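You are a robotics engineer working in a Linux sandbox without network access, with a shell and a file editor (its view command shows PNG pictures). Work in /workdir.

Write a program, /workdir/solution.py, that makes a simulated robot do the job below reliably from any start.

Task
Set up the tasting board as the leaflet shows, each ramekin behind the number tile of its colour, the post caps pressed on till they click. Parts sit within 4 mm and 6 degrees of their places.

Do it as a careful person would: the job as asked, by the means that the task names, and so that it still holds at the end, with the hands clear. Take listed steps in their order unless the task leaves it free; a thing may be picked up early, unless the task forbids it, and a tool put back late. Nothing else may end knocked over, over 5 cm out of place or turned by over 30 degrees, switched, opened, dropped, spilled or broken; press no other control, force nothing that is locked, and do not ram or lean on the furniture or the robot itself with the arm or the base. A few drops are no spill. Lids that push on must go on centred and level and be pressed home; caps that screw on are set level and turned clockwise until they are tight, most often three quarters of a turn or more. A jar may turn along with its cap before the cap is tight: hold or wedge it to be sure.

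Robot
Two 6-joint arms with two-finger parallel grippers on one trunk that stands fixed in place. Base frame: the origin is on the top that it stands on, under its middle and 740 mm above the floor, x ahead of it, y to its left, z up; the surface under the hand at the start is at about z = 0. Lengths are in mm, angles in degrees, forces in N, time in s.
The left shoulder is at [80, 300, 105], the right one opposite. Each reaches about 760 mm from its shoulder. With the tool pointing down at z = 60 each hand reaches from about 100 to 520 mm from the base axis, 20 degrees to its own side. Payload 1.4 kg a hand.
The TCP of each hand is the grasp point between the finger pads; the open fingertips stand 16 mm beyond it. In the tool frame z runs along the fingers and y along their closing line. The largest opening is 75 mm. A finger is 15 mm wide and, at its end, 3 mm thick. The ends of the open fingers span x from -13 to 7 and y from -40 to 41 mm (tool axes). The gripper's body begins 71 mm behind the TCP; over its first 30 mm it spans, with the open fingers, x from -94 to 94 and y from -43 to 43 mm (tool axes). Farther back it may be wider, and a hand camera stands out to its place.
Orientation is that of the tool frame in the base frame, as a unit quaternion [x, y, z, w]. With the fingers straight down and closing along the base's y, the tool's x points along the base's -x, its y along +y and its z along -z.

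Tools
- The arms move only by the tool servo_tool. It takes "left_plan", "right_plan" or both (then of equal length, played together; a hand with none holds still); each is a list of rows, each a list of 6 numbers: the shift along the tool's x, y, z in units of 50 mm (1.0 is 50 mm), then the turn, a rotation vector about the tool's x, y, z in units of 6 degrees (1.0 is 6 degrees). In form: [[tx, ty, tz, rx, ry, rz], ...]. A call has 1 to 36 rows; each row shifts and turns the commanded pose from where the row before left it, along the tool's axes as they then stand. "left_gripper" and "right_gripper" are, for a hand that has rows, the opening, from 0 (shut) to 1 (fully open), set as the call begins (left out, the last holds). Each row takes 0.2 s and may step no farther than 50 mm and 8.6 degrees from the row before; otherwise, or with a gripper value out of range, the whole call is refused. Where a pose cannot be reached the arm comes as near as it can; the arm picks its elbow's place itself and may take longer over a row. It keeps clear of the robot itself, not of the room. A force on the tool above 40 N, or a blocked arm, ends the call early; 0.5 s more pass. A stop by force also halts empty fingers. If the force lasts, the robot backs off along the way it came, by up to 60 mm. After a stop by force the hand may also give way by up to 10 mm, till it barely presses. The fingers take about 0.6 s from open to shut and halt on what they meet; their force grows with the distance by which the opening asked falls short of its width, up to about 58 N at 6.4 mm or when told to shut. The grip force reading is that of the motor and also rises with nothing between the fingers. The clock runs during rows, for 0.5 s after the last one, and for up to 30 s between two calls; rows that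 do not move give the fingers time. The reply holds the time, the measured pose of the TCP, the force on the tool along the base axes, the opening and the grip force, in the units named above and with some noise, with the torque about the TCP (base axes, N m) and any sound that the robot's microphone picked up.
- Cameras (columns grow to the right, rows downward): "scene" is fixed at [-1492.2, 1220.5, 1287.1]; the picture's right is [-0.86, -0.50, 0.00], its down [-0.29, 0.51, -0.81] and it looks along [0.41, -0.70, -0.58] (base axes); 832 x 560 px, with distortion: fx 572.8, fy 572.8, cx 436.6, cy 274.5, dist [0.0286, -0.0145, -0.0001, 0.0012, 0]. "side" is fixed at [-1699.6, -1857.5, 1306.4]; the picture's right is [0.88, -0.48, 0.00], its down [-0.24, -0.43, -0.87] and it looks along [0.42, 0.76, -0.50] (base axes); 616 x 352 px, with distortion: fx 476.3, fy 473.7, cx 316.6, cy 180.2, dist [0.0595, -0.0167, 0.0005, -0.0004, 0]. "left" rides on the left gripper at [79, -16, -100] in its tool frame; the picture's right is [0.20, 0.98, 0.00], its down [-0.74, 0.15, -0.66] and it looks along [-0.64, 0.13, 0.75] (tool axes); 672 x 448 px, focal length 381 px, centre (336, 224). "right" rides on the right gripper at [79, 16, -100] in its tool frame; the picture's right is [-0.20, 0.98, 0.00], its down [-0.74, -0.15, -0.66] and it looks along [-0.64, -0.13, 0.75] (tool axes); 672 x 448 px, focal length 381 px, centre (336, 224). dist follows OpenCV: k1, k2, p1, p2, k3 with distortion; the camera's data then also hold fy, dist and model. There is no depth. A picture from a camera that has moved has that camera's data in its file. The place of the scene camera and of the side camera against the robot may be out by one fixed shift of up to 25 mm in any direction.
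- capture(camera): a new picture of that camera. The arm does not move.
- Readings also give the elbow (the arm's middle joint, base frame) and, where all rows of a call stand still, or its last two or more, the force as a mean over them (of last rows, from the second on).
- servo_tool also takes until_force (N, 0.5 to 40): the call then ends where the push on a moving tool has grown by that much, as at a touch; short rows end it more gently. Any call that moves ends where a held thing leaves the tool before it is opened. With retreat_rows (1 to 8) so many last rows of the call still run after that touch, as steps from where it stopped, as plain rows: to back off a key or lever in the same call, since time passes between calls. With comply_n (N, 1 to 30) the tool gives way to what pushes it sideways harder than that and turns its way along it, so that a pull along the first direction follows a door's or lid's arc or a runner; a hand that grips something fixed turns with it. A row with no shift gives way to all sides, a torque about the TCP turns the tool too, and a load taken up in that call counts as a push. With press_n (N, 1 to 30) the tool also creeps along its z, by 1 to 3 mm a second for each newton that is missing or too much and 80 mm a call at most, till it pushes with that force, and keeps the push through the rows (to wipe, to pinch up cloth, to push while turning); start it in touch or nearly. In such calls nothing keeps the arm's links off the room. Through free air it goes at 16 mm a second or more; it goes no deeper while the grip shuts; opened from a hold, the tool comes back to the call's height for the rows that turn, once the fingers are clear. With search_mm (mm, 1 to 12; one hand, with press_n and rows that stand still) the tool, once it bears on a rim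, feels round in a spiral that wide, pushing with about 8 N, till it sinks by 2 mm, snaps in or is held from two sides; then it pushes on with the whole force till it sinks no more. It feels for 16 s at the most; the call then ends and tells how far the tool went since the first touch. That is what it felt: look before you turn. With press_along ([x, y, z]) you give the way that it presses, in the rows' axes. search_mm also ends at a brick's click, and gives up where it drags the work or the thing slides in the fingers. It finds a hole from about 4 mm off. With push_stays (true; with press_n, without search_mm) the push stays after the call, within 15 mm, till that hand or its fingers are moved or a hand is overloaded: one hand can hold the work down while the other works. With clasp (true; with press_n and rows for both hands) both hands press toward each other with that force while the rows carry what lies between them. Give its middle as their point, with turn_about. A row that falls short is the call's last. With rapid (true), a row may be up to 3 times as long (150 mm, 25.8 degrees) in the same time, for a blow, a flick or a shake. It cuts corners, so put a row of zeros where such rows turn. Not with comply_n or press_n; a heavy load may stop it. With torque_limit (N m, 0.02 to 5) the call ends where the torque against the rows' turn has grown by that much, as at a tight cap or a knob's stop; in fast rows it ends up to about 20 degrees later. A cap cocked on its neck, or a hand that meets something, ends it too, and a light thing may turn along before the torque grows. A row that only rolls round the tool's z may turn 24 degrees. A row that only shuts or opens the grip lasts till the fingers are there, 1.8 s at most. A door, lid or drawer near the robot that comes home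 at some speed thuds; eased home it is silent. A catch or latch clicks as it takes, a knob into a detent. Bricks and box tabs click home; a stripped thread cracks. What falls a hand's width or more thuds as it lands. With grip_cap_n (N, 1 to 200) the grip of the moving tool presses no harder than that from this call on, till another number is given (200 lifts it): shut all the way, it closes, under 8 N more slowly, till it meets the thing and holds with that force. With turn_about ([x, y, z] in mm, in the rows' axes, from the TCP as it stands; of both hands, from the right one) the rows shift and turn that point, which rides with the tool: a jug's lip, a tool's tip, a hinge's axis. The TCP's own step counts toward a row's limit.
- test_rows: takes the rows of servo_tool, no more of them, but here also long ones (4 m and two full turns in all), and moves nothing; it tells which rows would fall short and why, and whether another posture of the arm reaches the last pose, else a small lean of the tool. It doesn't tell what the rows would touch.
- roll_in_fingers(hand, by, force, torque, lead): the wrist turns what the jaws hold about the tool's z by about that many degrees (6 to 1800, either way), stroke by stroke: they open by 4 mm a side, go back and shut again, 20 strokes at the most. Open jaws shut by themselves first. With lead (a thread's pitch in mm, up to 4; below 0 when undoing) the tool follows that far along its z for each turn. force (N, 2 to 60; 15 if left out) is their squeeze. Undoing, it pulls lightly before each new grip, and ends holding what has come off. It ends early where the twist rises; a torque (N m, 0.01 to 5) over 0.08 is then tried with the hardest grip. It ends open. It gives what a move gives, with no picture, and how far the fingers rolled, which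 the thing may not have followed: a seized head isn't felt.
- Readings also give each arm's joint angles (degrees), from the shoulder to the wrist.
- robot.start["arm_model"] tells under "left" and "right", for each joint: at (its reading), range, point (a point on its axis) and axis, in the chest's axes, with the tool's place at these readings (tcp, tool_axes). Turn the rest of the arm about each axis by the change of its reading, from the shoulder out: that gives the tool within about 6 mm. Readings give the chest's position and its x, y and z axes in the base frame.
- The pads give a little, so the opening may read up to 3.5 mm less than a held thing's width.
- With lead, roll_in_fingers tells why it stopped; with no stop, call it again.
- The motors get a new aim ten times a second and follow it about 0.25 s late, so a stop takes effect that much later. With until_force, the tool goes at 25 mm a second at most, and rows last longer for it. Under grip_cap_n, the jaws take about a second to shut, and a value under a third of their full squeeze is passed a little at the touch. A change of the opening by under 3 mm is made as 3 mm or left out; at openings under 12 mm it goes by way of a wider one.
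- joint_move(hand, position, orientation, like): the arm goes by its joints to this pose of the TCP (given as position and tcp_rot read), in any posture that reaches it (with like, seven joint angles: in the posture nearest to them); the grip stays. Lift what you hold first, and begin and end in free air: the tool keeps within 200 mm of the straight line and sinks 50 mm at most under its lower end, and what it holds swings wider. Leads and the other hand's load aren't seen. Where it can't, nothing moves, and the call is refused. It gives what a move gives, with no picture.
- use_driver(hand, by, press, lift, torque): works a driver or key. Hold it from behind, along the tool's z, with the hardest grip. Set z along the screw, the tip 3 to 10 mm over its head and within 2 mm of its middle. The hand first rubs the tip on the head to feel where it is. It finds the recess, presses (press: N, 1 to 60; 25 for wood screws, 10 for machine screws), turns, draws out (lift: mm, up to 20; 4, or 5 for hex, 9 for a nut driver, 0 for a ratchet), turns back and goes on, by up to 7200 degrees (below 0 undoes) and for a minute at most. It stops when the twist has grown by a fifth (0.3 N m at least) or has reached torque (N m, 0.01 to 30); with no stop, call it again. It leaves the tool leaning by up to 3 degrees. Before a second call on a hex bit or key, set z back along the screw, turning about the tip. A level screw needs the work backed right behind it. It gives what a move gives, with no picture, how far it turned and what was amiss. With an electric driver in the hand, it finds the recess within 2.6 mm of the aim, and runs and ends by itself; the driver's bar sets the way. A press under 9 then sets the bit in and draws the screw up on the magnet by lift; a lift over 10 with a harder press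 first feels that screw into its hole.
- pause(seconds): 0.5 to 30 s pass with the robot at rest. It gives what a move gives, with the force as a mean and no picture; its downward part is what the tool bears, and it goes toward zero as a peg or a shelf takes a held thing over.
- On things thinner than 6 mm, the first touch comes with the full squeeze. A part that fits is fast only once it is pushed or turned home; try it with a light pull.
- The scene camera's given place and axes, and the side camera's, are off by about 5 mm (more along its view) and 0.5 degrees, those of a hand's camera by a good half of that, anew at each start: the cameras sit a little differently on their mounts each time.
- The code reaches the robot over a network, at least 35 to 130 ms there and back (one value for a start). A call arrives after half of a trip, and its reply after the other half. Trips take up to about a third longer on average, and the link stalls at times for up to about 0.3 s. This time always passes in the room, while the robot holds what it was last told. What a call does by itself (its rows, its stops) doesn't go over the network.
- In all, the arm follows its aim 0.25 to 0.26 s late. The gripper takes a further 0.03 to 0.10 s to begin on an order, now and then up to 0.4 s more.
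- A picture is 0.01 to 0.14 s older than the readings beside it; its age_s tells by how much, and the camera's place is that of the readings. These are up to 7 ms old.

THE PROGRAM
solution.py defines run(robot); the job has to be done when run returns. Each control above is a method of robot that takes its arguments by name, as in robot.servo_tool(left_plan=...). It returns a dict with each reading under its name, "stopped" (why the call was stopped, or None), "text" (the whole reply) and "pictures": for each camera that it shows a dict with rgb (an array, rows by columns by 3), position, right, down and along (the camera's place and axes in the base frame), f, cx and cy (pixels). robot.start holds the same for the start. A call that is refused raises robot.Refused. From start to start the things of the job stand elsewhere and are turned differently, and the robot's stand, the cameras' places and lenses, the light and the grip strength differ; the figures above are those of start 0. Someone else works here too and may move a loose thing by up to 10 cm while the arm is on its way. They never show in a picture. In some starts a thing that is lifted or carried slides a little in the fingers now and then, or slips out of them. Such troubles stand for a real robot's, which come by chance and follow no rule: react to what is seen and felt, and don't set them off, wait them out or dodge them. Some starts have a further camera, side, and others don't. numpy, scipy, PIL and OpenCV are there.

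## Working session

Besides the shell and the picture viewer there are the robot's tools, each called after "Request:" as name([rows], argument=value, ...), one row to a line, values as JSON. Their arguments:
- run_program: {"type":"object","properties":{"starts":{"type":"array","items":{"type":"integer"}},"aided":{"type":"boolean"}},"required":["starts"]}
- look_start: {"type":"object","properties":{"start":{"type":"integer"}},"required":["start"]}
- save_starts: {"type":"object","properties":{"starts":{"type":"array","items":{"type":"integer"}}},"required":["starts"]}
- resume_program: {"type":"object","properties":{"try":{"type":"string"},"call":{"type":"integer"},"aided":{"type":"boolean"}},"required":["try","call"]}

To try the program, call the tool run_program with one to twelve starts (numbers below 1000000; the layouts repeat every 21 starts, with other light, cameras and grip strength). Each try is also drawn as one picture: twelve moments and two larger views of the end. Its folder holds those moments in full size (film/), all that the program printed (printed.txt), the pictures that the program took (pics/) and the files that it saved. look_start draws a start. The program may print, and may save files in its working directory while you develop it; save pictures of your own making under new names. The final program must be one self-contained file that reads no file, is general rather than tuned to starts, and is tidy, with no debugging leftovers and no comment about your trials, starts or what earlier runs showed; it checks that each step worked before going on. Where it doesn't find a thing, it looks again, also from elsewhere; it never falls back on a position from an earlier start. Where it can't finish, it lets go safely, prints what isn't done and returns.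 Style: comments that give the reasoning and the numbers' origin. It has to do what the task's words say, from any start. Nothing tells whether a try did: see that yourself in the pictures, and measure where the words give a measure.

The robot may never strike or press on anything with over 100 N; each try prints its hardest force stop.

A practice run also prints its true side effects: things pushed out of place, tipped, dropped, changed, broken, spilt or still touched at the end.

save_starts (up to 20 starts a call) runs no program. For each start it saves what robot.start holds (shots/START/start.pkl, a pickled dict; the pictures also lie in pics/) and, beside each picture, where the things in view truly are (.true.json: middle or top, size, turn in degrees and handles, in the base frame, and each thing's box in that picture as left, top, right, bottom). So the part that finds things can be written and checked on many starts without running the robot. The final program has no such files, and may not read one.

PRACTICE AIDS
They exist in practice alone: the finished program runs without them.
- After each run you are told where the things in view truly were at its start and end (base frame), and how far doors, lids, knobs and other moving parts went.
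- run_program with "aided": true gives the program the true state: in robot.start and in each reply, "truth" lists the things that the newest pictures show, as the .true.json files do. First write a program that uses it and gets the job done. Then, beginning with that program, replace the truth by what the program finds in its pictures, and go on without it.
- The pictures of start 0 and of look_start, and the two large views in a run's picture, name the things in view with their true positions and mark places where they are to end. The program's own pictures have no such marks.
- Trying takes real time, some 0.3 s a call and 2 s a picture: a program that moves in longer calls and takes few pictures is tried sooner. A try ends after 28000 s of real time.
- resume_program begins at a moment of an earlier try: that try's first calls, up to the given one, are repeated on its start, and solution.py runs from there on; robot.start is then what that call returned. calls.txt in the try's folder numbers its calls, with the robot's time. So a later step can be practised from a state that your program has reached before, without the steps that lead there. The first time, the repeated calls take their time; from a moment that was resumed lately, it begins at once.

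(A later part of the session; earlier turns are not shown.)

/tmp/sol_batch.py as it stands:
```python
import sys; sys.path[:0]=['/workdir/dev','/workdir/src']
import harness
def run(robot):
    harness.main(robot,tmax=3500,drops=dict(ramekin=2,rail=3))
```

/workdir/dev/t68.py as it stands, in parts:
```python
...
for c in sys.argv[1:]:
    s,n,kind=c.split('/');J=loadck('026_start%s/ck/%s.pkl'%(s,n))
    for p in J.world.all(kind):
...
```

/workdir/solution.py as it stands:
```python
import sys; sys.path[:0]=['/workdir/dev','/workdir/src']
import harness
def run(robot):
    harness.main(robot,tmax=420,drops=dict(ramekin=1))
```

Request:
run_program(starts=[52], aided=true)

```text
start 52: the program ran to its end; ended at 420 s after 209 calls; force stops 0; side effects: flight post0 is still touched; picture: runs/027_start52/film.png
truly, at the start (base frame, mm): tasting board middle [445.0, -30.0, 12.0], turned -91.0 degrees; tasting ramekin middle [502.0, 216.0, 17.0], turned -91.0 degrees; number tile middle [244.0, 73.0, 23.0], turned -88.0 degrees; tasting spoon middle [417.0, -370.0, 70.0], turned -105.0 degrees; tasting ramekin middle [414.0, 206.0, 17.0], turned 144.0 degrees; number tile middle [248.0, -71.0, 23.0], turned -88.0 degrees; tasting spoon middle [475.0, -386.0, 70.0], turned -105.0 degrees; tasting ramekin middle [525.0, 305.0, 17.0], turned -92.0 degrees; number tile middle [242.0, 145.0, 23.0], turned -88.0 degrees; tasting spoon middle [533.0, -401.0, 70.0], turned -105.0 degrees; tasting ramekin middle [377.0, 326.0, 17.0], turned -81.0 degrees; number tile middle [246.0, 1.0, 23.0], turned -88.0 degrees; tasting spoon middle [590.0, -417.0, 70.0], turned -105.0 degrees; rail post middle [332.0, -269.0, 49.0], turned -99.0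 degrees; rail post middle [403.0, -280.0, 49.0], turned -99.0 degrees; spoon rail middle [318.0, -30.0, 6.0], turned -99.0 degrees
truly, at the end (base frame, mm): tasting board middle [445.0, -30.0, 12.0], turned -91.0 degrees; tasting ramekin middle [440.0, 85.0, 33.0], turned -107.0 degrees; number tile middle [244.0, 73.0, 23.0], turned -88.0 degrees; tasting spoon middle [417.0, -370.0, 70.0], turned -105.0 degrees; tasting ramekin middle [439.0, 8.0, 33.0], turned 115.0 degrees; number tile middle [248.0, -71.0, 23.0], turned -88.0 degrees; tasting spoon middle [475.0, -386.0, 70.0], turned -105.0 degrees; tasting ramekin middle [438.0, -68.0, 33.0], turned -140.0 degrees; number tile middle [242.0, 145.0, 23.0], turned -88.0 degrees; tasting spoon middle [533.0, -401.0, 70.0], turned -105.0 degrees; tasting ramekin middle [437.0, -144.0, 33.0], turned -126.0 degrees; number tile middle [246.0, 1.0, 23.0], turned -88.0 degrees; tasting spoon middle [590.0, -417.0, 70.0], turned -105.0 degrees; rail post middle [331.0, -269.0, 49.0], turned -99.0 degrees; rail post middle [495.0, -186.0, 53.0], turned -91.0 degrees; spoon rail middle [318.0, -30.0, 6.0], turned -99.0 degrees

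                                         ^^^^^^^^^^^^^^^^^^^^^^^^^^^^^^^^
RuntimeError: dev cutoff
```

```bash
cd /workdir; python3 dev/summ.py 027; grep -A6 check_colours runs/027_start52/log.txt | cut -c1-200; du -sh runs/027_start52/ck; cp /tmp/sol_batch.py solution.py
```

```text
start52 t=420 real=588  30:Lram11>+ 54:Lram17>(thud) !66[DEVDROP] seek:ramekin 70:Rram17>+ 100:Lram30>+ 127:Lram42>+ 157:Rpos12>.+ 198:Lpos53 TB@209
153 check_colours ramekin
154   l follow n3 dq[  0.56  -5.85 -19.48  55.2  -14.19 -40.22] err[ 0.09 -0.93  1.59 -1.01  0.1   0.69] F [-2  2 -2] 
155   LOOK l board:176/200 ramekin0:93/101 ramekin3:92/100 ramekin1:86/99 ramekin2:81/99  
155   tell_ends ramekin1
156     l follow n3 dq[  9.52  18.89 -14.25  -7.29  16.32  38.92] err[-0.11  0.39 -0.16 -0.4   0.16  0.3 ] F [ 5 -3  1] 
157     LOOK l board:117/131 ramekin1:88/104 ramekin2:74/97 spoonS:26/26 spoon:21/23 ramekin3:64/73 ramekin0:47/58  
157     topness 1.0075987263316983
63M	runs/027_start52/ck
```

Request:
run_program(starts=[54,55,57,58,60,61,63,64,65,66,70,73], aided=true)

```text
start 54: the program ran to its end; ended at 2483 s after 1093 calls; force stops 0; side effects: none; picture: runs/028_start54/film.png
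truly, at the start (base frame, mm): tasting board middle [405.0, -18.0, 12.0], turned -96.0 degrees; tasting ramekin middle [453.0, 228.0, 17.0], turned -93.0 degrees; number tile middle [210.0, -34.0, 23.0], turned -89.0 degrees; tasting spoon middle [324.0, -377.0, 70.0], turned -100.0 degrees; tasting ramekin middle [376.0, 214.0, 17.0], turned -78.0 degrees; number tile middle [212.0, -178.0, 23.0], turned -89.0 degrees; tasting spoon middle [384.0, -387.0, 70.0], turned -100.0 degrees; tasting ramekin middle [491.0, 316.0, 17.0], turned -129.0 degrees; number tile middle [209.0, 38.0, 23.0], turned -89.0 degrees; tasting spoon middle [443.0, -398.0, 70.0], turned -100.0 degrees; tasting ramekin middle [397.0, 338.0, 17.0], turned -77.0 degrees; number tile middle [211.0, -106.0, 23.0], turned -89.0 degrees; tasting spoon middle [502.0, -409.0, 70.0], turned -100.0 degrees; rail post middle [323.0, -263.0, 49.0], turned -118.0 degrees; rail post middle [386.0, -297.0, 49.0], turned -118.0 degrees; spoon rail middle [276.0, -5.0, 6.0], turned -90.0 degrees
truly, at the end (base frame, mm): tasting board middle [405.0, -18.0, 12.0], turned -96.0 degrees; tasting ramekin middle [409.0, 96.0, 33.0], turned -51.0 degrees; number tile middle [360.0, 101.0, 32.0], turned -96.0 degrees; tasting spoon middle [445.0, -137.0, 81.0], turned -96.0 degrees; tasting ramekin middle [403.0, 20.0, 33.0], turned -99.0 degrees; number tile middle [353.0, 25.0, 32.0], turned -95.0 degrees; tasting spoon middle [452.0, -62.0, 81.0], turned -96.0 degrees; tasting ramekin middle [395.0, -55.0, 33.0], turned -135.0 degrees; number tile middle [345.0, -51.0, 32.0], turned -95.0 degrees; tasting spoon middle [460.0, 15.0, 81.0], turned -96.0 degrees; tasting ramekin middle [387.0, -132.0,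 33.0], turned -126.0 degrees; number tile middle [338.0, -126.0, 32.0], turned 84.0 degrees; tasting spoon middle [469.0, 89.0, 81.0], turned -95.0 degrees; rail post middle [472.0, 132.0, 53.0], turned -96.0 degrees; rail post middle [441.0, -179.0, 53.0], turned -96.0 degrees; spoon rail middle [456.0, -24.0, 80.0], turned -96.0 degrees
The tasting board is set up.

start 55: the program ran to its end; ended at 1427 s after 646 calls; force stops 0; side effects: none; picture: runs/028_start55/film.png
truly, at the start (base frame, mm): tasting board middle [435.0, 34.0, 12.0], turned -76.0 degrees; tasting ramekin middle [389.0, 274.0, 17.0], turned -75.0 degrees; number tile middle [217.0, 44.0, 23.0], turned -92.0 degrees; tasting spoon middle [363.0, -321.0, 70.0], turned -78.0 degrees; tasting ramekin middle [308.0, 253.0, 17.0], turned -71.0 degrees; number tile middle [212.0, -100.0, 23.0], turned -92.0 degrees; tasting spoon middle [419.0, -303.0, 70.0], turned -6.0 degrees; tasting ramekin middle [436.0, 395.0, 17.0], turned -45.0 degrees; number tile middle [220.0, 116.0, 23.0], turned -92.0 degrees; tasting spoon middle [480.0, -297.0, 70.0], turned -78.0 degrees; tasting ramekin middle [276.0, 347.0, 17.0], turned -79.0 degrees; number tile middle [214.0, -28.0, 23.0], turned -92.0 degrees; tasting spoon middle [539.0, -285.0, 70.0], turned -78.0 degrees; rail post middle [390.0, -239.0, 49.0], turned -58.0 degrees; rail post middle [451.0, -201.0, 49.0], turned -58.0 degrees; spoon rail middle [319.0, -12.0, 6.0], turned -75.0 degrees
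truly, at the end (base frame, mm): tasting board middle [435.0, 34.0, 12.0], turned -76.0 degrees; tasting ramekin middle [401.0, 143.0, 33.0], turned -111.0 degrees; number tile middle [353.0, 132.0, 32.0], turned -76.0 degrees; tasting spoon middle [512.0, -63.0, 81.0], turned -77.0 degrees; tasting ramekin middle [420.0, 71.0, 33.0], turned -87.0 degrees; number tile middle [371.0, 58.0, 32.0], turned -76.0 degrees; tasting spoon middle [495.0, 11.0, 81.0], turned -75.0 degrees; tasting ramekin middle [437.0, -3.0, 33.0], turned -92.0 degrees; number tile middle [389.0, -16.0, 32.0], turned -76.0 degrees; tasting ramekin middle [456.0, -77.0, 33.0], turned -143.0 degrees; number tile middle [407.0, -90.0, 32.0], turned -76.0 degrees; tasting spoon middle [459.0, 158.0, 81.0], turned -77.0 degrees; rail post middle [448.0, 198.0, 53.0], turned 14.0 degrees; rail post middle [522.0, -105.0, 53.0], turned -77.0 degrees; spoon rail middle [486.0, 47.0, 80.0], turned -76.0 degrees; post cap middle [522.0, -105.0, 95.0], turned -42.0 degrees
The tasting board is set up.

start 57: the program ran to its end; ended at 1611 s after 720 calls; force stops 0; side effects: none; picture: runs/028_start57/film.png
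truly, at the start (base frame, mm): tasting board middle [446.0, 11.0, 12.0], turned -90.0 degrees; tasting ramekin middle [457.0, 259.0, 17.0], turned -91.0 degrees; number tile middle [269.0, -77.0, 23.0], turned -99.0 degrees; tasting spoon middle [284.0, -387.0, 70.0], turned -67.0 degrees; tasting ramekin middle [365.0, 254.0, 17.0], turned -89.0 degrees; number tile middle [247.0, -219.0, 23.0], turned -99.0 degrees; tasting spoon middle [339.0, -363.0, 70.0], turned -67.0 degrees; tasting ramekin middle [535.0, 287.0, 17.0], turned -71.0 degrees; number tile middle [280.0, -6.0, 23.0], turned -99.0 degrees; tasting spoon middle [394.0, -339.0, 70.0], turned -67.0 degrees; tasting ramekin middle [393.0, 336.0, 17.0], turned -107.0 degrees; number tile middle [258.0, -148.0, 23.0], turned -99.0 degrees; tasting spoon middle [449.0, -315.0, 70.0], turned -67.0 degrees; rail post middle [346.0, -212.0, 49.0], turned -101.0 degrees; rail post middle [417.0, -225.0, 49.0], turned -101.0 degrees; spoon rail middle [341.0, 19.0, 6.0], turned -89.0 degrees
truly, at the end (base frame, mm): tasting board middle [446.0, 11.0, 12.0], turned -90.0 degrees; tasting ramekin middle [438.0, 126.0, 33.0], turned -115.0 degrees; number tile middle [389.0, 125.0, 32.0], turned -89.0 degrees; tasting spoon middle [498.0, -102.0, 81.0], turned -91.0 degrees; tasting ramekin middle [439.0, 50.0, 33.0], turned -118.0 degrees; number tile middle [389.0, 48.0, 32.0], turned -89.0 degrees; tasting spoon middle [498.0, -26.0, 81.0], turned -89.0 degrees; tasting ramekin middle [439.0, -26.0, 33.0], turned -118.0 degrees; number tile middle [390.0, -27.0, 32.0], turned -89.0 degrees; tasting spoon middle [497.0, 126.0, 81.0], turned -88.0 degrees; tasting ramekin middle [440.0, -102.0, 33.0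], turned -151.0 degrees; number tile middle [391.0, -104.0, 32.0], turned -89.0 degrees; tasting spoon middle [498.0, 49.0, 81.0], turned -90.0 degrees; rail post middle [496.0, 168.0, 53.0], turned 1.0 degrees; rail post middle [499.0, -144.0, 53.0], turned -90.0 degrees; spoon rail middle [497.0, 11.0, 80.0], turned -90.0 degrees
The tasting board is set up.

start 58: the program did not end by itself; ended at 517 s after 247 calls; force stops 0; side effects: none; picture: runs/028_start58/film.png
truly, at the start (base frame, mm): tasting board middle [442.0, 33.0, 12.0], turned -78.0 degrees; tasting ramekin middle [437.0, 319.0, 17.0], turned -79.0 degrees; number tile middle [323.0, 31.0, 23.0], turned -85.0 degrees; tasting spoon middle [355.0, -324.0, 70.0], turned -65.0 degrees; tasting ramekin middle [257.0, 168.0, 17.0], turned -78.0 degrees; number tile middle [336.0, -112.0, 23.0], turned -85.0 degrees; tasting spoon middle [406.0, -297.0, 70.0], turned 0.0 degrees; tasting ramekin middle [560.0, 437.0, 17.0], turned -103.0 degrees; number tile middle [316.0, 103.0, 23.0], turned -85.0 degrees; tasting spoon middle [463.0, -273.0, 70.0], turned -65.0 degrees; tasting ramekin middle [365.0, 268.0, 17.0], turned -104.0 degrees; number tile middle [330.0, -40.0, 23.0], turned -85.0 degrees; tasting spoon middle [518.0, -247.0, 70.0], turned -65.0 degrees; rail post middle [435.0, -187.0, 49.0], turned -81.0 degrees; rail post middle [506.0, -176.0, 49.0], turned -81.0 degrees; spoon rail middle [173.0, -40.0, 6.0], turned -66.0 degrees
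truly, at the end (base frame, mm): tasting board middle [442.0, 33.0, 12.0], turned -78.0 degrees; tasting ramekin middle [412.0, 144.0, 33.0], turned -112.0 degrees; number tile middle [323.0, 31.0, 23.0], turned -85.0 degrees; tasting spoon middle [355.0, -325.0, 70.0], turned -65.0 degrees; tasting ramekin middle [428.0, 70.0, 33.0], turned -82.0 degrees; number tile middle [338.0, -112.0, 23.0], turned -85.0 degrees; tasting spoon middle [406.0, -297.0, 70.0], turned 0.0 degrees; tasting ramekin middle [443.0, -4.0, 33.0], turned -157.0 degrees; number tile middle [316.0, 103.0, 23.0], turned -85.0 degrees; tasting spoon middle [463.0, -273.0, 70.0], turned -65.0 degrees; tasting ramekin middle [460.0, -80.0, 33.0], turned -155.0 degrees; number tile middle [330.0, -40.0, 23.0], turned -85.0 degrees; tasting spoon middle [518.0, -248.0, 70.0], turned -65.0 degrees; rail post middle [461.0, 197.0, 53.0], turned 12.0 degrees; rail post middle [525.0, -109.0, 53.0], turned -78.0 degrees; spoon rail middle [271.0, -69.0, 6.0], turned -72.0 degrees

start 60: the program ran to its end; ended at 686 s after 299 calls; force stops 0; side effects: none; picture: runs/028_start60/film.png
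truly, at the start (base frame, mm): tasting board middle [401.0, 32.0, 12.0], turned -78.0 degrees; tasting ramekin middle [486.0, 325.0, 17.0], turned -83.0 degrees; number tile middle [258.0, 74.0, 23.0], turned -83.0 degrees; tasting spoon middle [377.0, -253.0, 70.0], turned -110.0 degrees; tasting ramekin middle [404.0, 264.0, 17.0], turned -77.0 degrees; number tile middle [276.0, -68.0, 23.0], turned -83.0 degrees; tasting spoon middle [434.0, -273.0, 70.0], turned -106.0 degrees; tasting ramekin middle [438.0, 429.0, 17.0], turned -91.0 degrees; number tile middle [248.0, 146.0, 23.0], turned -83.0 degrees; tasting spoon middle [490.0, -293.0, 70.0], turned -110.0 degrees; tasting ramekin middle [313.0, 318.0, 17.0], turned -79.0 degrees; number tile middle [267.0, 3.0, 23.0], turned -83.0 degrees; tasting spoon middle [546.0, -313.0, 70.0], turned -110.0 degrees; rail post middle [419.0, -185.0, 49.0], turned -83.0 degrees; rail post middle [490.0, -176.0, 49.0], turned -83.0 degrees; spoon rail middle [126.0, 31.0, 6.0], turned -98.0 degrees
truly, at the end (base frame, mm): tasting board middle [401.0, 32.0, 12.0], turned -78.0 degrees; tasting ramekin middle [372.0, 142.0, 33.0], turned -116.0 degrees; number tile middle [258.0, 74.0, 23.0], turned -83.0 degrees; tasting spoon middle [377.0, -253.0, 70.0], turned -110.0 degrees; tasting ramekin middle [388.0, 68.0, 33.0], turned -110.0 degrees; number tile middle [276.0, -68.0, 23.0], turned -83.0 degrees; tasting spoon middle [434.0, -273.0, 70.0], turned -106.0 degrees; tasting ramekin middle [402.0, -6.0, 33.0], turned -155.0 degrees; number tile middle [248.0, 146.0, 23.0], turned -83.0 degrees; tasting spoon middle [490.0, -293.0, 70.0], turned -110.0 degrees; tasting ramekin middle [420.0, -80.0, 33.0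], turned -129.0 degrees; number tile middle [267.0, 3.0, 23.0], turned -83.0 degrees; tasting spoon middle [546.0, -313.0, 70.0], turned -110.0 degrees; rail post middle [421.0, 196.0, 53.0], turned 11.0 degrees; rail post middle [484.0, -110.0, 53.0], turned -79.0 degrees; spoon rail middle [312.0, 26.0, 12.0], turned -81.0 degrees
Not in place: rail x 1, cap x 2, spoon x 4, tile x 4; no way is found to get every rail to its place

start 61: the program ran to its end; ended at 600 s after 254 calls; force stops 0; side effects: none; picture: runs/028_start61/film.png
truly, at the start (base frame, mm): tasting board middle [418.0, 25.0, 12.0], turned -76.0 degrees; tasting ramekin middle [560.0, 273.0, 17.0], turned -111.0 degrees; number tile middle [273.0, 34.0, 23.0], turned -83.0 degrees; tasting spoon middle [448.0, -375.0, 70.0], turned -73.0 degrees; tasting ramekin middle [417.0, 254.0, 17.0], turned -91.0 degrees; number tile middle [290.0, -109.0, 23.0], turned -83.0 degrees; tasting spoon middle [505.0, -358.0, 70.0], turned -73.0 degrees; tasting ramekin middle [514.0, 356.0, 17.0], turned -103.0 degrees; number tile middle [264.0, 106.0, 23.0], turned -83.0 degrees; tasting spoon middle [563.0, -341.0, 70.0], turned -73.0 degrees; tasting ramekin middle [350.0, 355.0, 17.0], turned -100.0 degrees; number tile middle [282.0, -37.0, 23.0], turned -83.0 degrees; tasting spoon middle [620.0, -324.0, 70.0], turned -73.0 degrees; rail post middle [431.0, -198.0, 49.0], turned -98.0 degrees; rail post middle [502.0, -207.0, 49.0], turned -98.0 degrees; spoon rail middle [241.0, -119.0, 6.0], turned 97.0 degrees
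truly, at the end (base frame, mm): tasting board middle [418.0, 25.0, 12.0], turned -76.0 degrees; tasting ramekin middle [384.0, 135.0, 33.0], turned -135.0 degrees; number tile middle [273.0, 34.0, 23.0], turned -83.0 degrees; tasting spoon middle [448.0, -375.0, 70.0], turned -73.0 degrees; tasting ramekin middle [402.0, 61.0, 33.0], turned -136.0 degrees; number tile middle [290.0, -109.0, 23.0], turned -83.0 degrees; tasting spoon middle [505.0, -358.0, 70.0], turned -73.0 degrees; tasting ramekin middle [421.0, -13.0, 33.0], turned -150.0 degrees; number tile middle [264.0, 106.0, 23.0], turned -83.0 degrees; tasting spoon middle [563.0, -341.0, 70.0], turned -73.0 degrees; tasting ramekin middle [441.0, -87.0, 33.0], turned -163.0 degrees; number tile middle [282.0, -37.0, 23.0], turned -83.0 degrees; tasting spoon middle [620.0, -324.0, 70.0], turned -73.0 degrees; rail post middle [430.0, 189.0, 53.0], turned -75.0 degrees; rail post middle [506.0, -113.0, 53.0], turned -76.0 degrees; spoon rail middle [326.0, -78.0, 6.0], turned 100.0 degrees
Not in place: rail x 1, cap x 2, spoon x 4, tile x 4; no way is found to get every rail to its place

start 63: the program ran to its end; ended at 897 s after 360 calls; force stops 0; side effects: none; picture: runs/028_start63/film.png
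truly, at the start (base frame, mm): tasting board middle [449.0, 32.0, 12.0], turned -82.0 degrees; tasting ramekin middle [483.0, 275.0, 17.0], turned -99.0 degrees; number tile middle [250.0, 114.0, 23.0], turned -98.0 degrees; tasting spoon middle [441.0, -375.0, 70.0], turned -59.0 degrees; tasting ramekin middle [398.0, 273.0, 17.0], turned -71.0 degrees; number tile middle [229.0, -28.0, 23.0], turned -98.0 degrees; tasting spoon middle [493.0, -345.0, 70.0], turned -59.0 degrees; tasting ramekin middle [460.0, 357.0, 17.0], turned -81.0 degrees; number tile middle [260.0, 185.0, 23.0], turned -98.0 degrees; tasting spoon middle [544.0, -314.0, 70.0], turned -59.0 degrees; tasting ramekin middle [333.0, 373.0, 17.0], turned -88.0 degrees; number tile middle [239.0, 43.0, 23.0], turned -98.0 degrees; tasting spoon middle [596.0, -284.0, 70.0], turned -59.0 degrees; rail post middle [441.0, -183.0, 49.0], turned -87.0 degrees; rail post middle [512.0, -179.0, 49.0], turned -87.0 degrees; spoon rail middle [343.0, 16.0, 6.0], turned -84.0 degrees
truly, at the end (base frame, mm): tasting board middle [449.0, 31.0, 12.0], turned -82.0 degrees; tasting ramekin middle [427.0, 144.0, 33.0], turned -120.0 degrees; number tile middle [250.0, 114.0, 23.0], turned -98.0 degrees; tasting spoon middle [441.0, -375.0, 70.0], turned -59.0 degrees; tasting ramekin middle [437.0, 69.0, 33.0], turned -111.0 degrees; number tile middle [229.0, -28.0, 23.0], turned -98.0 degrees; tasting spoon middle [493.0, -345.0, 70.0], turned -59.0 degrees; tasting ramekin middle [448.0, -7.0, 33.0], turned -132.0 degrees; tasting spoon middle [544.0, -314.0, 70.0], turned -59.0 degrees; tasting ramekin middle [457.0, -83.0, 33.0], turned -139.0 degrees; number tile middle [239.0, 43.0, 23.0],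 turned -98.0 degrees; tasting spoon middle [596.0, -284.0, 70.0], turned -59.0 degrees; rail post middle [480.0, 193.0, 53.0], turned 8.0 degrees; rail post middle [522.0, -116.0, 53.0], turned -82.0 degrees; spoon rail middle [483.0, 30.0, 36.0], turned -82.0 degrees; post cap middle [236.0, 259.0, 9.0], turned -103.0 degrees
Not in place: rail x 1, cap x 2, spoon x 4, tile x 4; no way is found to get every rail to its place

start 64: the program did not end by itself; ended at 667 s after 313 calls; force stops 0; side effects: none; picture: runs/028_start64/film.png
truly, at the start (base frame, mm): tasting board middle [432.0, -46.0, 12.0], turned -102.0 degrees; tasting ramekin middle [539.0, 176.0, 17.0], turned -91.0 degrees; number tile middle [300.0, 62.0, 23.0], turned -107.0 degrees; tasting spoon middle [418.0, -393.0, 70.0], turned -118.0 degrees; tasting ramekin middle [414.0, 192.0, 17.0], turned -101.0 degrees; number tile middle [258.0, -76.0, 23.0], turned -107.0 degrees; tasting spoon middle [471.0, -421.0, 70.0], turned -118.0 degrees; tasting ramekin middle [585.0, 284.0, 17.0], turned -86.0 degrees; tasting spoon middle [524.0, -448.0, 70.0], turned -118.0 degrees; tasting ramekin middle [471.0, 301.0, 17.0], turned -65.0 degrees; number tile middle [279.0, -7.0, 23.0], turned -107.0 degrees; tasting spoon middle [578.0, -476.0, 70.0], turned -118.0 degrees; rail post middle [372.0, -283.0, 49.0], turned -123.0 degrees; rail post middle [432.0, -322.0, 49.0], turned -123.0 degrees; spoon rail middle [182.0, 125.0, 6.0], turned -116.0 degrees; post cap middle [329.0, 212.0, 9.0], turned -98.0 degrees
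truly, at the end (base frame, mm): tasting board middle [433.0, -46.0, 12.0], turned -102.0 degrees; tasting ramekin middle [450.0, 66.0, 33.0], turned -120.0 degrees; number tile middle [300.0, 62.0, 23.0], turned -107.0 degrees; tasting spoon middle [418.0, -393.0, 70.0], turned -118.0 degrees; tasting ramekin middle [436.0, -8.0, 33.0], turned -128.0 degrees; number tile middle [258.0, -76.0, 23.0], turned -107.0 degrees; tasting spoon middle [471.0, -421.0, 70.0], turned -118.0 degrees; tasting ramekin middle [419.0, -82.0, 33.0], turned -118.0 degrees; number tile middle [321.0, 131.0, 23.0], turned -107.0 degrees; tasting spoon middle [524.0, -448.0, 70.0], turned -118.0 degrees; tasting ramekin middle [405.0, -157.0, 33.0], turned -119.0 degrees; number tile middle [279.0, -7.0, 23.0], turned -107.0 degrees; tasting spoon middle [578.0, -476.0, 70.0], turned -118.0 degrees; rail post middle [515.0, 96.0, 53.0], turned -11.0 degrees; rail post middle [453.0, -209.0, 53.0], turned -102.0 degrees; spoon rail middle [346.0, 90.0, 6.0], turned -106.0 degrees

start 65: the program ran to its end; ended at 740 s after 300 calls; force stops 0; side effects: none; picture: runs/028_start65/film.png
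truly, at the start (base frame, mm): tasting board middle [428.0, -105.0, 12.0], turned -99.0 degrees; tasting ramekin middle [502.0, 129.0, 17.0], turned -128.0 degrees; number tile middle [277.0, -89.0, 23.0], turned -110.0 degrees; tasting spoon middle [200.0, -449.0, 70.0], turned -93.0 degrees; tasting ramekin middle [389.0, 138.0, 17.0], turned -101.0 degrees; tasting spoon middle [259.0, -452.0, 70.0], turned -93.0 degrees; tasting ramekin middle [555.0, 237.0, 17.0], turned -104.0 degrees; number tile middle [301.0, -21.0, 23.0], turned -110.0 degrees; tasting spoon middle [319.0, -456.0, 70.0], turned -93.0 degrees; tasting ramekin middle [451.0, 243.0, 17.0], turned -106.0 degrees; number tile middle [253.0, -157.0, 23.0], turned -110.0 degrees; tasting spoon middle [379.0, -459.0, 70.0], turned -93.0 degrees; rail post middle [320.0, -370.0, 49.0], turned -94.0 degrees; rail post middle [392.0, -374.0, 49.0], turned -94.0 degrees; spoon rail middle [197.0, 84.0, 6.0], turned -103.0 degrees; post holder middle [356.0, -372.0, 10.0], turned -4.0 degrees
truly, at the end (base frame, mm): tasting board middle [428.0, -105.0, 12.0], turned -99.0 degrees; tasting ramekin middle [442.0, 9.0, 33.0], turned -153.0 degrees; number tile middle [279.0, -90.0, 23.0], turned -110.0 degrees; tasting spoon middle [200.0, -449.0, 70.0], turned -93.0 degrees; tasting ramekin middle [428.0, -67.0, 33.0], turned -73.0 degrees; number tile middle [228.0, -225.0, 23.0], turned -110.0 degrees; tasting spoon middle [259.0, -452.0, 70.0], turned -93.0 degrees; tasting ramekin middle [416.0, -142.0, 33.0], turned -158.0 degrees; number tile middle [301.0, -21.0, 23.0], turned -110.0 degrees; tasting spoon middle [319.0, -456.0, 70.0], turned -93.0 degrees; tasting ramekin middle [404.0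, -218.0, 33.0], turned -148.0 degrees; number tile middle [253.0, -157.0, 23.0], turned -110.0 degrees; tasting spoon middle [379.0, -459.0, 70.0], turned -93.0 degrees; rail post middle [454.0, -268.0, 53.0], turned -100.0 degrees; rail post middle [506.0, 40.0, 53.0], turned -9.0 degrees; spoon rail middle [289.0, 45.0, 13.0], turned -108.0 degrees
Not in place: rail x 1, cap x 2, spoon x 4, tile x 4; no way is found to get every rail to its place

start 66: the program did not end by itself; ended at 411 s after 219 calls; force stops 0; side effects: none; picture: runs/028_start66/film.png
truly, at the start (base frame, mm): tasting board middle [471.0, 95.0, 12.0], turned -100.0 degrees; tasting ramekin middle [560.0, 329.0, 17.0], turned -100.0 degrees; number tile middle [330.0, 118.0, 23.0], turned -106.0 degrees; tasting spoon middle [293.0, -181.0, 70.0], turned -98.0 degrees; tasting ramekin middle [327.0, 297.0, 17.0], turned -133.0 degrees; number tile middle [290.0, -20.0, 23.0], turned -106.0 degrees; tasting spoon middle [352.0, -190.0, 70.0], turned -98.0 degrees; tasting ramekin middle [684.0, 395.0, 17.0], turned -110.0 degrees; number tile middle [350.0, 187.0, 23.0], turned -106.0 degrees; tasting spoon middle [412.0, -198.0, 70.0], turned -98.0 degrees; tasting ramekin middle [463.0, 431.0, 17.0], turned -66.0 degrees; number tile middle [310.0, 49.0, 23.0], turned -106.0 degrees; tasting spoon middle [471.0, -206.0, 70.0], turned -98.0 degrees; rail post middle [372.0, -100.0, 49.0], turned -104.0 degrees; rail post middle [442.0, -117.0, 49.0], turned -104.0 degrees; spoon rail middle [221.0, 81.0, 6.0], turned 72.0 degrees
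truly, at the end (base frame, mm): tasting board middle [471.0, 95.0, 12.0], turned -100.0 degrees; tasting ramekin middle [484.0, 209.0, 33.0], turned -110.0 degrees; number tile middle [330.0, 118.0, 23.0], turned -106.0 degrees; tasting spoon middle [293.0, -181.0, 70.0], turned -98.0 degrees; tasting ramekin middle [471.0, 134.0, 33.0], turned -157.0 degrees; number tile middle [290.0, -20.0, 23.0], turned -106.0 degrees; tasting spoon middle [352.0, -190.0, 70.0], turned -98.0 degrees; tasting ramekin middle [459.0, 60.0, 33.0], turned 163.0 degrees; number tile middle [350.0, 187.0, 23.0], turned -106.0 degrees; tasting spoon middle [412.0, -198.0, 70.0], turned -98.0 degrees; tasting ramekin middle [446.0, -15.0, 33.0], turned -123.0 degrees; number tile middle [310.0, 49.0, 23.0], turned -106.0 degrees; tasting spoon middle [471.0, -206.0, 70.0], turned -98.0 degrees; rail post middle [549.0, 240.0, 53.0], turned -100.0 degrees; rail post middle [496.0, -68.0, 53.0], turned -100.0 degrees; spoon rail middle [240.0, 87.0, 6.0], turned 73.0 degrees

start 70: the program ran to its end; ended at 1662 s after 737 calls; force stops 0; side effects: none; picture: runs/028_start70/film.png
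truly, at the start (base frame, mm): tasting board middle [334.0, -21.0, 12.0], turned -92.0 degrees; tasting ramekin middle [390.0, 204.0, 17.0], turned -92.0 degrees; number tile middle [210.0, 0.0, 23.0], turned -98.0 degrees; tasting spoon middle [339.0, -400.0, 70.0], turned -86.0 degrees; tasting ramekin middle [301.0, 211.0, 17.0], turned -94.0 degrees; number tile middle [190.0, -143.0, 23.0], turned -98.0 degrees; tasting spoon middle [399.0, -395.0, 70.0], turned -86.0 degrees; tasting ramekin middle [434.0, 309.0, 17.0], turned -66.0 degrees; number tile middle [220.0, 71.0, 23.0], turned -98.0 degrees; tasting spoon middle [459.0, -391.0, 70.0], turned -86.0 degrees; tasting ramekin middle [285.0, 300.0, 17.0], turned -85.0 degrees; number tile middle [200.0, -71.0, 23.0], turned -98.0 degrees; rail post middle [335.0, -293.0, 49.0], turned -96.0 degrees; rail post middle [406.0, -301.0, 49.0], turned -96.0 degrees; spoon rail middle [108.0, -41.0, 6.0], turned 95.0 degrees; post cap middle [349.0, 278.0, 9.0], turned -85.0 degrees
truly, at the end (base frame, mm): tasting board middle [334.0, -21.0, 12.0], turned -92.0 degrees; tasting ramekin middle [333.0, 93.0, 33.0], turned -84.0 degrees; number tile middle [282.0, 96.0, 32.0], turned -93.0 degrees; tasting spoon middle [384.0, -61.0, 81.0], turned -93.0 degrees; tasting ramekin middle [329.0, 17.0, 33.0], turned -126.0 degrees; number tile middle [280.0, 19.0, 32.0], turned -92.0 degrees; tasting spoon middle [381.0, -137.0, 81.0], turned -93.0 degrees; tasting ramekin middle [327.0, -58.0, 33.0], turned -87.0 degrees; number tile middle [276.0, -56.0, 32.0], turned -92.0 degrees; tasting spoon middle [388.0, 14.0, 81.0], turned -93.0 degrees; tasting ramekin middle [324.0, -134.0, 33.0], turned -166.0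 degrees; number tile middle [273.0, -133.0, 32.0], turned -92.0 degrees; tasting spoon middle [391.0, 90.0, 81.0], turned -95.0 degrees; rail post middle [393.0, 132.0, 53.0], turned -2.0 degrees; rail post middle [380.0, -179.0, 53.0], turned -92.0 degrees; spoon rail middle [386.0, -24.0, 80.0], turned 88.0 degrees
The tasting board is set up.

start 73: the program ran to its end; ended at 1750 s after 749 calls; force stops 0; side effects: none; picture: runs/028_start73/film.png
truly, at the start (base frame, mm): tasting board middle [445.0, -30.0, 12.0], turned -91.0 degrees; tasting ramekin middle [502.0, 216.0, 17.0], turned -91.0 degrees; number tile middle [244.0, 73.0, 23.0], turned -88.0 degrees; tasting spoon middle [417.0, -370.0, 70.0], turned -105.0 degrees; tasting ramekin middle [414.0, 206.0, 17.0], turned 144.0 degrees; number tile middle [248.0, -71.0, 23.0], turned -88.0 degrees; tasting spoon middle [475.0, -386.0, 70.0], turned -105.0 degrees; tasting ramekin middle [525.0, 305.0, 17.0], turned -92.0 degrees; number tile middle [242.0, 145.0, 23.0], turned -88.0 degrees; tasting spoon middle [533.0, -401.0, 70.0], turned -105.0 degrees; tasting ramekin middle [377.0, 326.0, 17.0], turned -81.0 degrees; number tile middle [246.0, 1.0, 23.0], turned -88.0 degrees; tasting spoon middle [590.0, -417.0, 70.0], turned -105.0 degrees; rail post middle [332.0, -269.0, 49.0], turned -99.0 degrees; rail post middle [403.0, -280.0, 49.0], turned -99.0 degrees; spoon rail middle [318.0, -30.0, 6.0], turned -99.0 degrees
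truly, at the end (base frame, mm): tasting board middle [445.0, -30.0, 12.0], turned -91.0 degrees; tasting ramekin middle [440.0, 84.0, 33.0], turned -107.0 degrees; number tile middle [390.0, 85.0, 32.0], turned -91.0 degrees; tasting spoon middle [497.0, -68.0, 81.0], turned -91.0 degrees; tasting ramekin middle [440.0, 8.0, 33.0], turned -135.0 degrees; number tile middle [389.0, 8.0, 32.0], turned -90.0 degrees; tasting spoon middle [497.0, -145.0, 81.0], turned -91.0 degrees; tasting ramekin middle [439.0, -69.0, 33.0], turned -136.0 degrees; number tile middle [388.0, -67.0, 32.0], turned -91.0 degrees; tasting spoon middle [498.0, 8.0, 81.0], turned -90.0 degrees; tasting ramekin middle [438.0, -144.0, 33.0], turned -124.0 degrees; number tile middle [388.0, -144.0, 32.0], turned -90.0 degrees; tasting spoon middle [498.0, 84.0, 81.0], turned -91.0 degrees; rail post middle [498.0, 126.0, 53.0], turned -1.0 degrees; rail post middle [496.0, -186.0, 53.0], turned -91.0 degrees; spoon rail middle [497.0, -30.0, 80.0], turned -91.0 degrees
The tasting board is set up.
```

```bash
cd /workdir; python3 dev/summ.py 028 | cut -c1-900; for s in 58 64 66; do echo == $s; tail -4 runs/028_start$s/log.txt | cut -c1-160; tail -3 runs/028_start$s/printed.txt; done; free -m
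```

```text
start54 t=2483 real=5161  30:Lram11>+ 54:Lram11> !66[DEVDROP] unload>.................. !162[ramekin doesn't go in] unload>.................. !270[ramekin doesn't go in] unload> regain:ramekin seek:ramekin 293:Lram6>+ 318:Lram17>(thud) !331[DEVDROP] seek:ramekin 341:Lram29>.+ 370:Lram23>+ 400:Rpos11>.....+ 466:Lpos53>.+ 500:Rrai29>+ 530:Lcap14>+(snap) 559:Rcap29>+(snap) 597:Rspo35>++ 629:Rspo39>++ 671:Rspo54>++ 717:Lspo45>++ 752:Rspo54>++ 786:Rtil5>............+ regain:tile3 seek:tile3 913:Rtil36>+ 939:Ltil5 TEXT@940>+ 970:Rtil5>+ 997:Rtil10>+ 1022:Rtil10>...+ review:True finish
start55 t=1427 real=3231  30:Lram12>+ 53:Lram11>+ 79:Lram23>+ 104:Lram36 TEXT@105>+ 134:Rpos24>+ 166:Lpos54>+ 199:Lrai36>+ 230:Lcap14>+(snap) 257:Rcap19 !271[fingers missed cap] regain:cap 273:Rcap24>+(snap) 311:Rspo45>++ 353:Rspo15>+ 382:Rspo60>++ 420:Rspo50>++ 456:Rspo60>.++ 505:Rtil4>+ 537:Ltil5>..+ 570:Rtil10>+ 597:Ltil10>+ review:True finish
start57 t=1612 real=3421  32:Lram12> !46[DEVDROP] unload> !53[DEVDROP] seek:ramekin 57:Lram6>+ 80:Lram12>+ 106:Lram23>+ 132:Lram35>+ 159:Rpos17>+ 185:Lpos48>+ 221:Lrai42> !235[DEVDROP] seek:rail 243:Rrai42> !258[DEVDROP] seek:rail 266:Lrai36>..+ 308:Lcap19>+(snap) 338:Rcap19>+(snap) 375:Rspo40>++ 412:Rspo50>++ 451:Lspo60>++ 489:Rspo50>++ 527:Rspo60>++ 563:Rtil5>.......+ 621:Ltil10>+ 649:Rtil10>+ 676:Rtil19>+ review:True finish
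start58   30:Lram11>+ 53:Lram11>+ 77:Lram24 !80[ramekin isn't where it was] regain:ramekin seek:ramekin 88:Lram17>.+ 119:Lram35>....+ 166:Rpos24>+ 195:Lpos48>+ 229:Lrai36> !243[DEVDROP] seek:rail
start60 t=686 real=1728  30:Lram12> !45[DEVDROP] unload> !52[DEVDROP] seek:ramekin 56:Lram6>+ 81:Lram11>+ 105:Lram11>+ 128:Lram23>+ 156:Rpos18>+ 189:Lpos42>....+ 250:Lrai18> !266[DEVDROP] seek:rail 274:Lrai24> !289[DEVDROP] seek:rail !297[no way is found to get every rail to its place]* finish
start61 t=600 real=1509  30:Lram11>+ 56:Lram17>.+ 84:Lram24 !87[ramekin isn't where it was] regain:ramekin seek:ramekin 95:Lram29>+ 119:Lram42>+ 145:Rpos24>...+ 196:Rpos54>.+ 230:Lrai29>(thud) !244[DEVDROP] seek:rail !252[no way is found to get every rail to its place]* finish
start63 t=897 real=2017  30:Lram11>+ 54:Lram11>+ 77:Lram23 !80[ramekin isn't where it was] regain:ramekin seek:ramekin 88:Lram18> !100[DEVDROP] seek:ramekin 110:Lram35> !124[DEVDROP] seek:ramekin 134:Lram48>+ 161:Lram36>.+ 192:Rpos24>...+ 243:Rpos11> 262:Lpos48>..+ 299:Lrai36> !315[DEVDROP] seek:rail 325:Lrai35> !340[DEVDROP] seek:rail !358[no way is found to get every rail to its place]* finish
start64   30:Lram18>+ 56:Lram18> !70[DEVDROP] seek:ramekin 84:Lram23>+ 107:Lram29 !110[ramekin isn't where it was] regain:ramekin seek:ramekin 118:Lram42>...+ !155[ramekin doesn't go all way down] unload> !164[DEVDROP] unload TEXT@167>+ 182:Lram24>+ 210:Rpos17>.+ 245:Rpos12> 265:Lpos24>+ 295:Rrai36> !309[DEVDROP] seek:rail
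start65 t=740 real=1725  30:Lram17>+ 57:Lram23> !71[DEVDROP] seek:ramekin 85:Rram23> !103[DEVDROP] seek:ramekin 107:Rram12 !111[ramekin isn't where it was] regain:ramekin seek:ramekin 127:Lram35>+ 156:Rram18>+ 178:Lram42>+ 210:Rpos11>+ 240:Rpos42>+ 273:Rrai30> !288[DEVDROP] seek:rail !298[no way is found to get every rail to its place]* finish
start66   30:Lram12>+ 55:Lram24>+ 80:Lram24>+ 105:Lram47>+ 133:Lpos30>+ 160:Rpos23>.+ 200:Rrai41> !215[DEVDROP] seek:rail
start70 t=1662 real=3539  30:Lram11> !43[DEVDROP] seek:ramekin 58:Lram90> seek:ramekin 85:Lram53> !97[DEVDROP] seek:ramekin 107:Lram54>+ 132:Lram11 !135[ramekin isn't where it was] regain:ramekin seek:ramekin 143:Lram12>+ 166:Lram6> !175[opped in row 6 (left hand): held thing left tool] seek:ramekin 185:Lram23>....+ 230:Lram17>+ 260:Rpos12>+ 289:Rpos41>+ 319:Rrai18>.+ 348:Lcap9>+(snap) 375:Rcap24>+(snap) 410:Rspo30>++ 444:Rspo35>...++ 504:Rspo45>++ 540:Rspo60>+...+ 604:Ltil4>+ 632:Rtil5>+ 660:Ltil4>+ 685:Rtil5>.+ review:True finish
start73 t=1750 real=3741  30:Lram11>+ 52:Lram18> !63[DEVDROP] seek:ramekin 73:Lram24> !87[DEVDROP] seek:ramekin 97:Rram135> seek:ramekin 129:Rram71> seek:ramekin 155:Lram30>+ 181:Lram41>...+ 217:Rram42>...+ 266:Rpos11>+ 296:Lpos54>.+ 337:Rrai36>.+ 376:Lcap19>+(snap) 401:Rcap34>+(snap) 442:Rspo34>+...+ 501:Rspo44>++ 538:Rspo54>++ 578:Rspo59>++ 620:Ltil5>.+ 650:Rtil4>+ 679:Rtil10>+ 706:Ltil20>+ review:True finish
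== 58
245   find rail
246     l follow n1 dq[  3.95   3.71 -12.49  27.23  -9.48   3.82] err[-0.59 -0.03 -0.24  0.25  0.1  -0.65] F [ 3 -2  3] 
247     LOOK l board:152/152 spoonS:65/69 tile3:45/50 postS:59/63 spoon:52/56 spoon:50/53 tile1:45/52~ tileS:38/45 ramekin2:92/100 ramekin1:81/91 spoon:26/26 ra
247     locate rail 0.8
== 64
311   find rail
312     l follow n3 dq[-48.88   7.84  -2.1  -13.26  -7.59 -31.93] err[-0.32  0.19 -0.28  0.68 -0.35 -0.31] F [-2  2 -3] 
313     LOOK l board:180/192 post:78/89 tile2:63/80 postS:65/68 tile0:59/62 cap:60/60 tileS:51/53 spoonS:27/29 ramekin1:77/81 ramekin3:68/79 ramekin2:67/80~ ram
313     locate rail 0.8
== 66
217   find rail
218     r follow n1 dq[0. 0. 0. 0. 0. 0.] err[0. 0. 0. 0. 0. 0.] F [ 0  1 -1] 
219     LOOK r board:121/125 post:74/84 tile0:75/81 tile3:64/69 tileS:39/44 tile2:31/31 ramekin1:49/59~ ramekin0:49/58~ ramekin2:39/56  
219     locate rail 0.8
               total        used        free      shared  buff/cache   available
Mem:            3984         367        2807          13        1045        3617
Swap:              0           0           0
```

```bash
cd /workdir; for s in 60:297 61:252 63:358 65:298; do IFS=: read a b <<<$s; grep -E "^ ?$b +(TRUE|at )" runs/028_start$a/log.txt | head -2; done; sed -i 's/026_start%s/%s/' dev/t68.py; (cd dev; python3 t68.py 028_start60/297s/rail 028_start61/252s/rail 028_start63/358s/rail 028_start65/298s/rail); python3 - <<'E'
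import cv2,numpy as np
ims=[cv2.resize(cv2.imread('/workdir/runs/028_start%d/ov/%03d.jpg'%k),(672,448),interpolation=cv2.INTER_AREA) for k in((60,295),(61,250),(63,356),(65,296))]
cv2.imwrite('/workdir/view/a.png',np.vstack([np.hstack(ims[:2]),np.hstack(ims[2:])]))
E
```

```text
297     TRUE rail [-12.64 -88.3   12.  ] yaw -3.0 tilt 90 est [-12.26 -88.95  12.28] -3.0 axis [-0.05 -1.   -0.01]
297     at [313.16  25.76  12.11] axis [-0.99 -0.16 -0.01]
252     TRUE rail [  77.68 -114.19    6.  ] yaw 176.0 tilt 0 est [  77.89 -111.71    4.52] -4.0 axis [-0.01 -0.41  0.91]
252     at [332.92 -75.23   4.58] axis [-0.4  -0.09  0.91]
358     TRUE rail [ 5.72 33.53 36.  ] yaw 0.0 tilt 90 est [-0.46 34.43 36.21] 179.8 axis [0.   1.   0.02]
358     at [483.94  37.49  36.22] axis [0.99 0.13 0.02]
298     TRUE rail [-126.41 -160.75   13.  ] yaw -9.0 tilt 133 est [-125.84 -162.1    13.07] -9.0 axis [0.11 0.7  0.71]
298     at [291.73  43.93  12.75] axis [ 0.67 -0.22  0.71]
028_start60/297s/rail [-12.26 -88.95  12.28] [-0.05 -1.   -0.01] [313.16  25.76  12.11]
   left able 9 best gaps [1.96 4.49 8.   2.7  3.51] (11.6, 90, -9, 0)
   right able 9 best gaps [1.94 4.35 8.   2.72 3.58] (11.6, 270, 18, 0)
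   left able 9 best gaps [4.38 6.71 8.   5.62 6.27] (11.6, 90, 0, 0)
   right able 9 best gaps [3.63 6.61 8.   4.6  5.56] (11.6, 270, 0, 0)
028_start61/252s/rail [  77.89 -111.71    4.52] [-0.01 -0.41  0.91] [332.92 -75.23   4.58]
   left able 71 best gaps [-4.98 -2.71 -0.88 -2.95 -2.73] (24, 0, 0, -75)
   right able 110 best gaps [-5.17 -1.89  0.25 -3.28 -2.18] (24, 0, 0, 75)
   left able 71 best gaps [-3.27 -1.76 -0.24 -2.45 -2.22] (24, 0, 6, -100)
   right able 110 best gaps [-3.3  -2.55  0.47 -2.56 -2.64] (24, 0, 0, 100)
028_start63/358s/rail [-0.46 34.43 36.21] [0.   1.   0.02] [483.94  37.49  36.22]
   left able 6 best gaps [2.95 8.   8.   5.93 6.85] (11.6, 270, 18, 0)
   right able 7 best gaps [1.8  7.   8.   4.14 7.  ] (11.6, 90, 36, 0)
   left able 6 best gaps [3.   8.   8.   7.15 8.  ] (11.6, 270, 18, 0)
   right able 7 best gaps [2.49 8.   8.   5.81 8.  ] (11.6, 90, 36, 0)
028_start65/298s/rail [-125.84 -162.1    13.07] [0.11 0.7  0.71] [291.73  43.93  12.75]
   left able 16 best gaps [-2.27  5.45  8.    3.73  5.43] (11.6, 270, 0, 0)
   right able 49 best gaps [-3.53  5.33  8.   -1.23  1.83] (11.6, 90, 27, 0)
   left able 16 best gaps [-0.13  6.12  8.    5.48  5.59] (11.6, 270, 0, 0)
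   right able 49 best gaps [-1.51  8.    8.    0.73  2.94] (11.6, 90, 36, 0)
```

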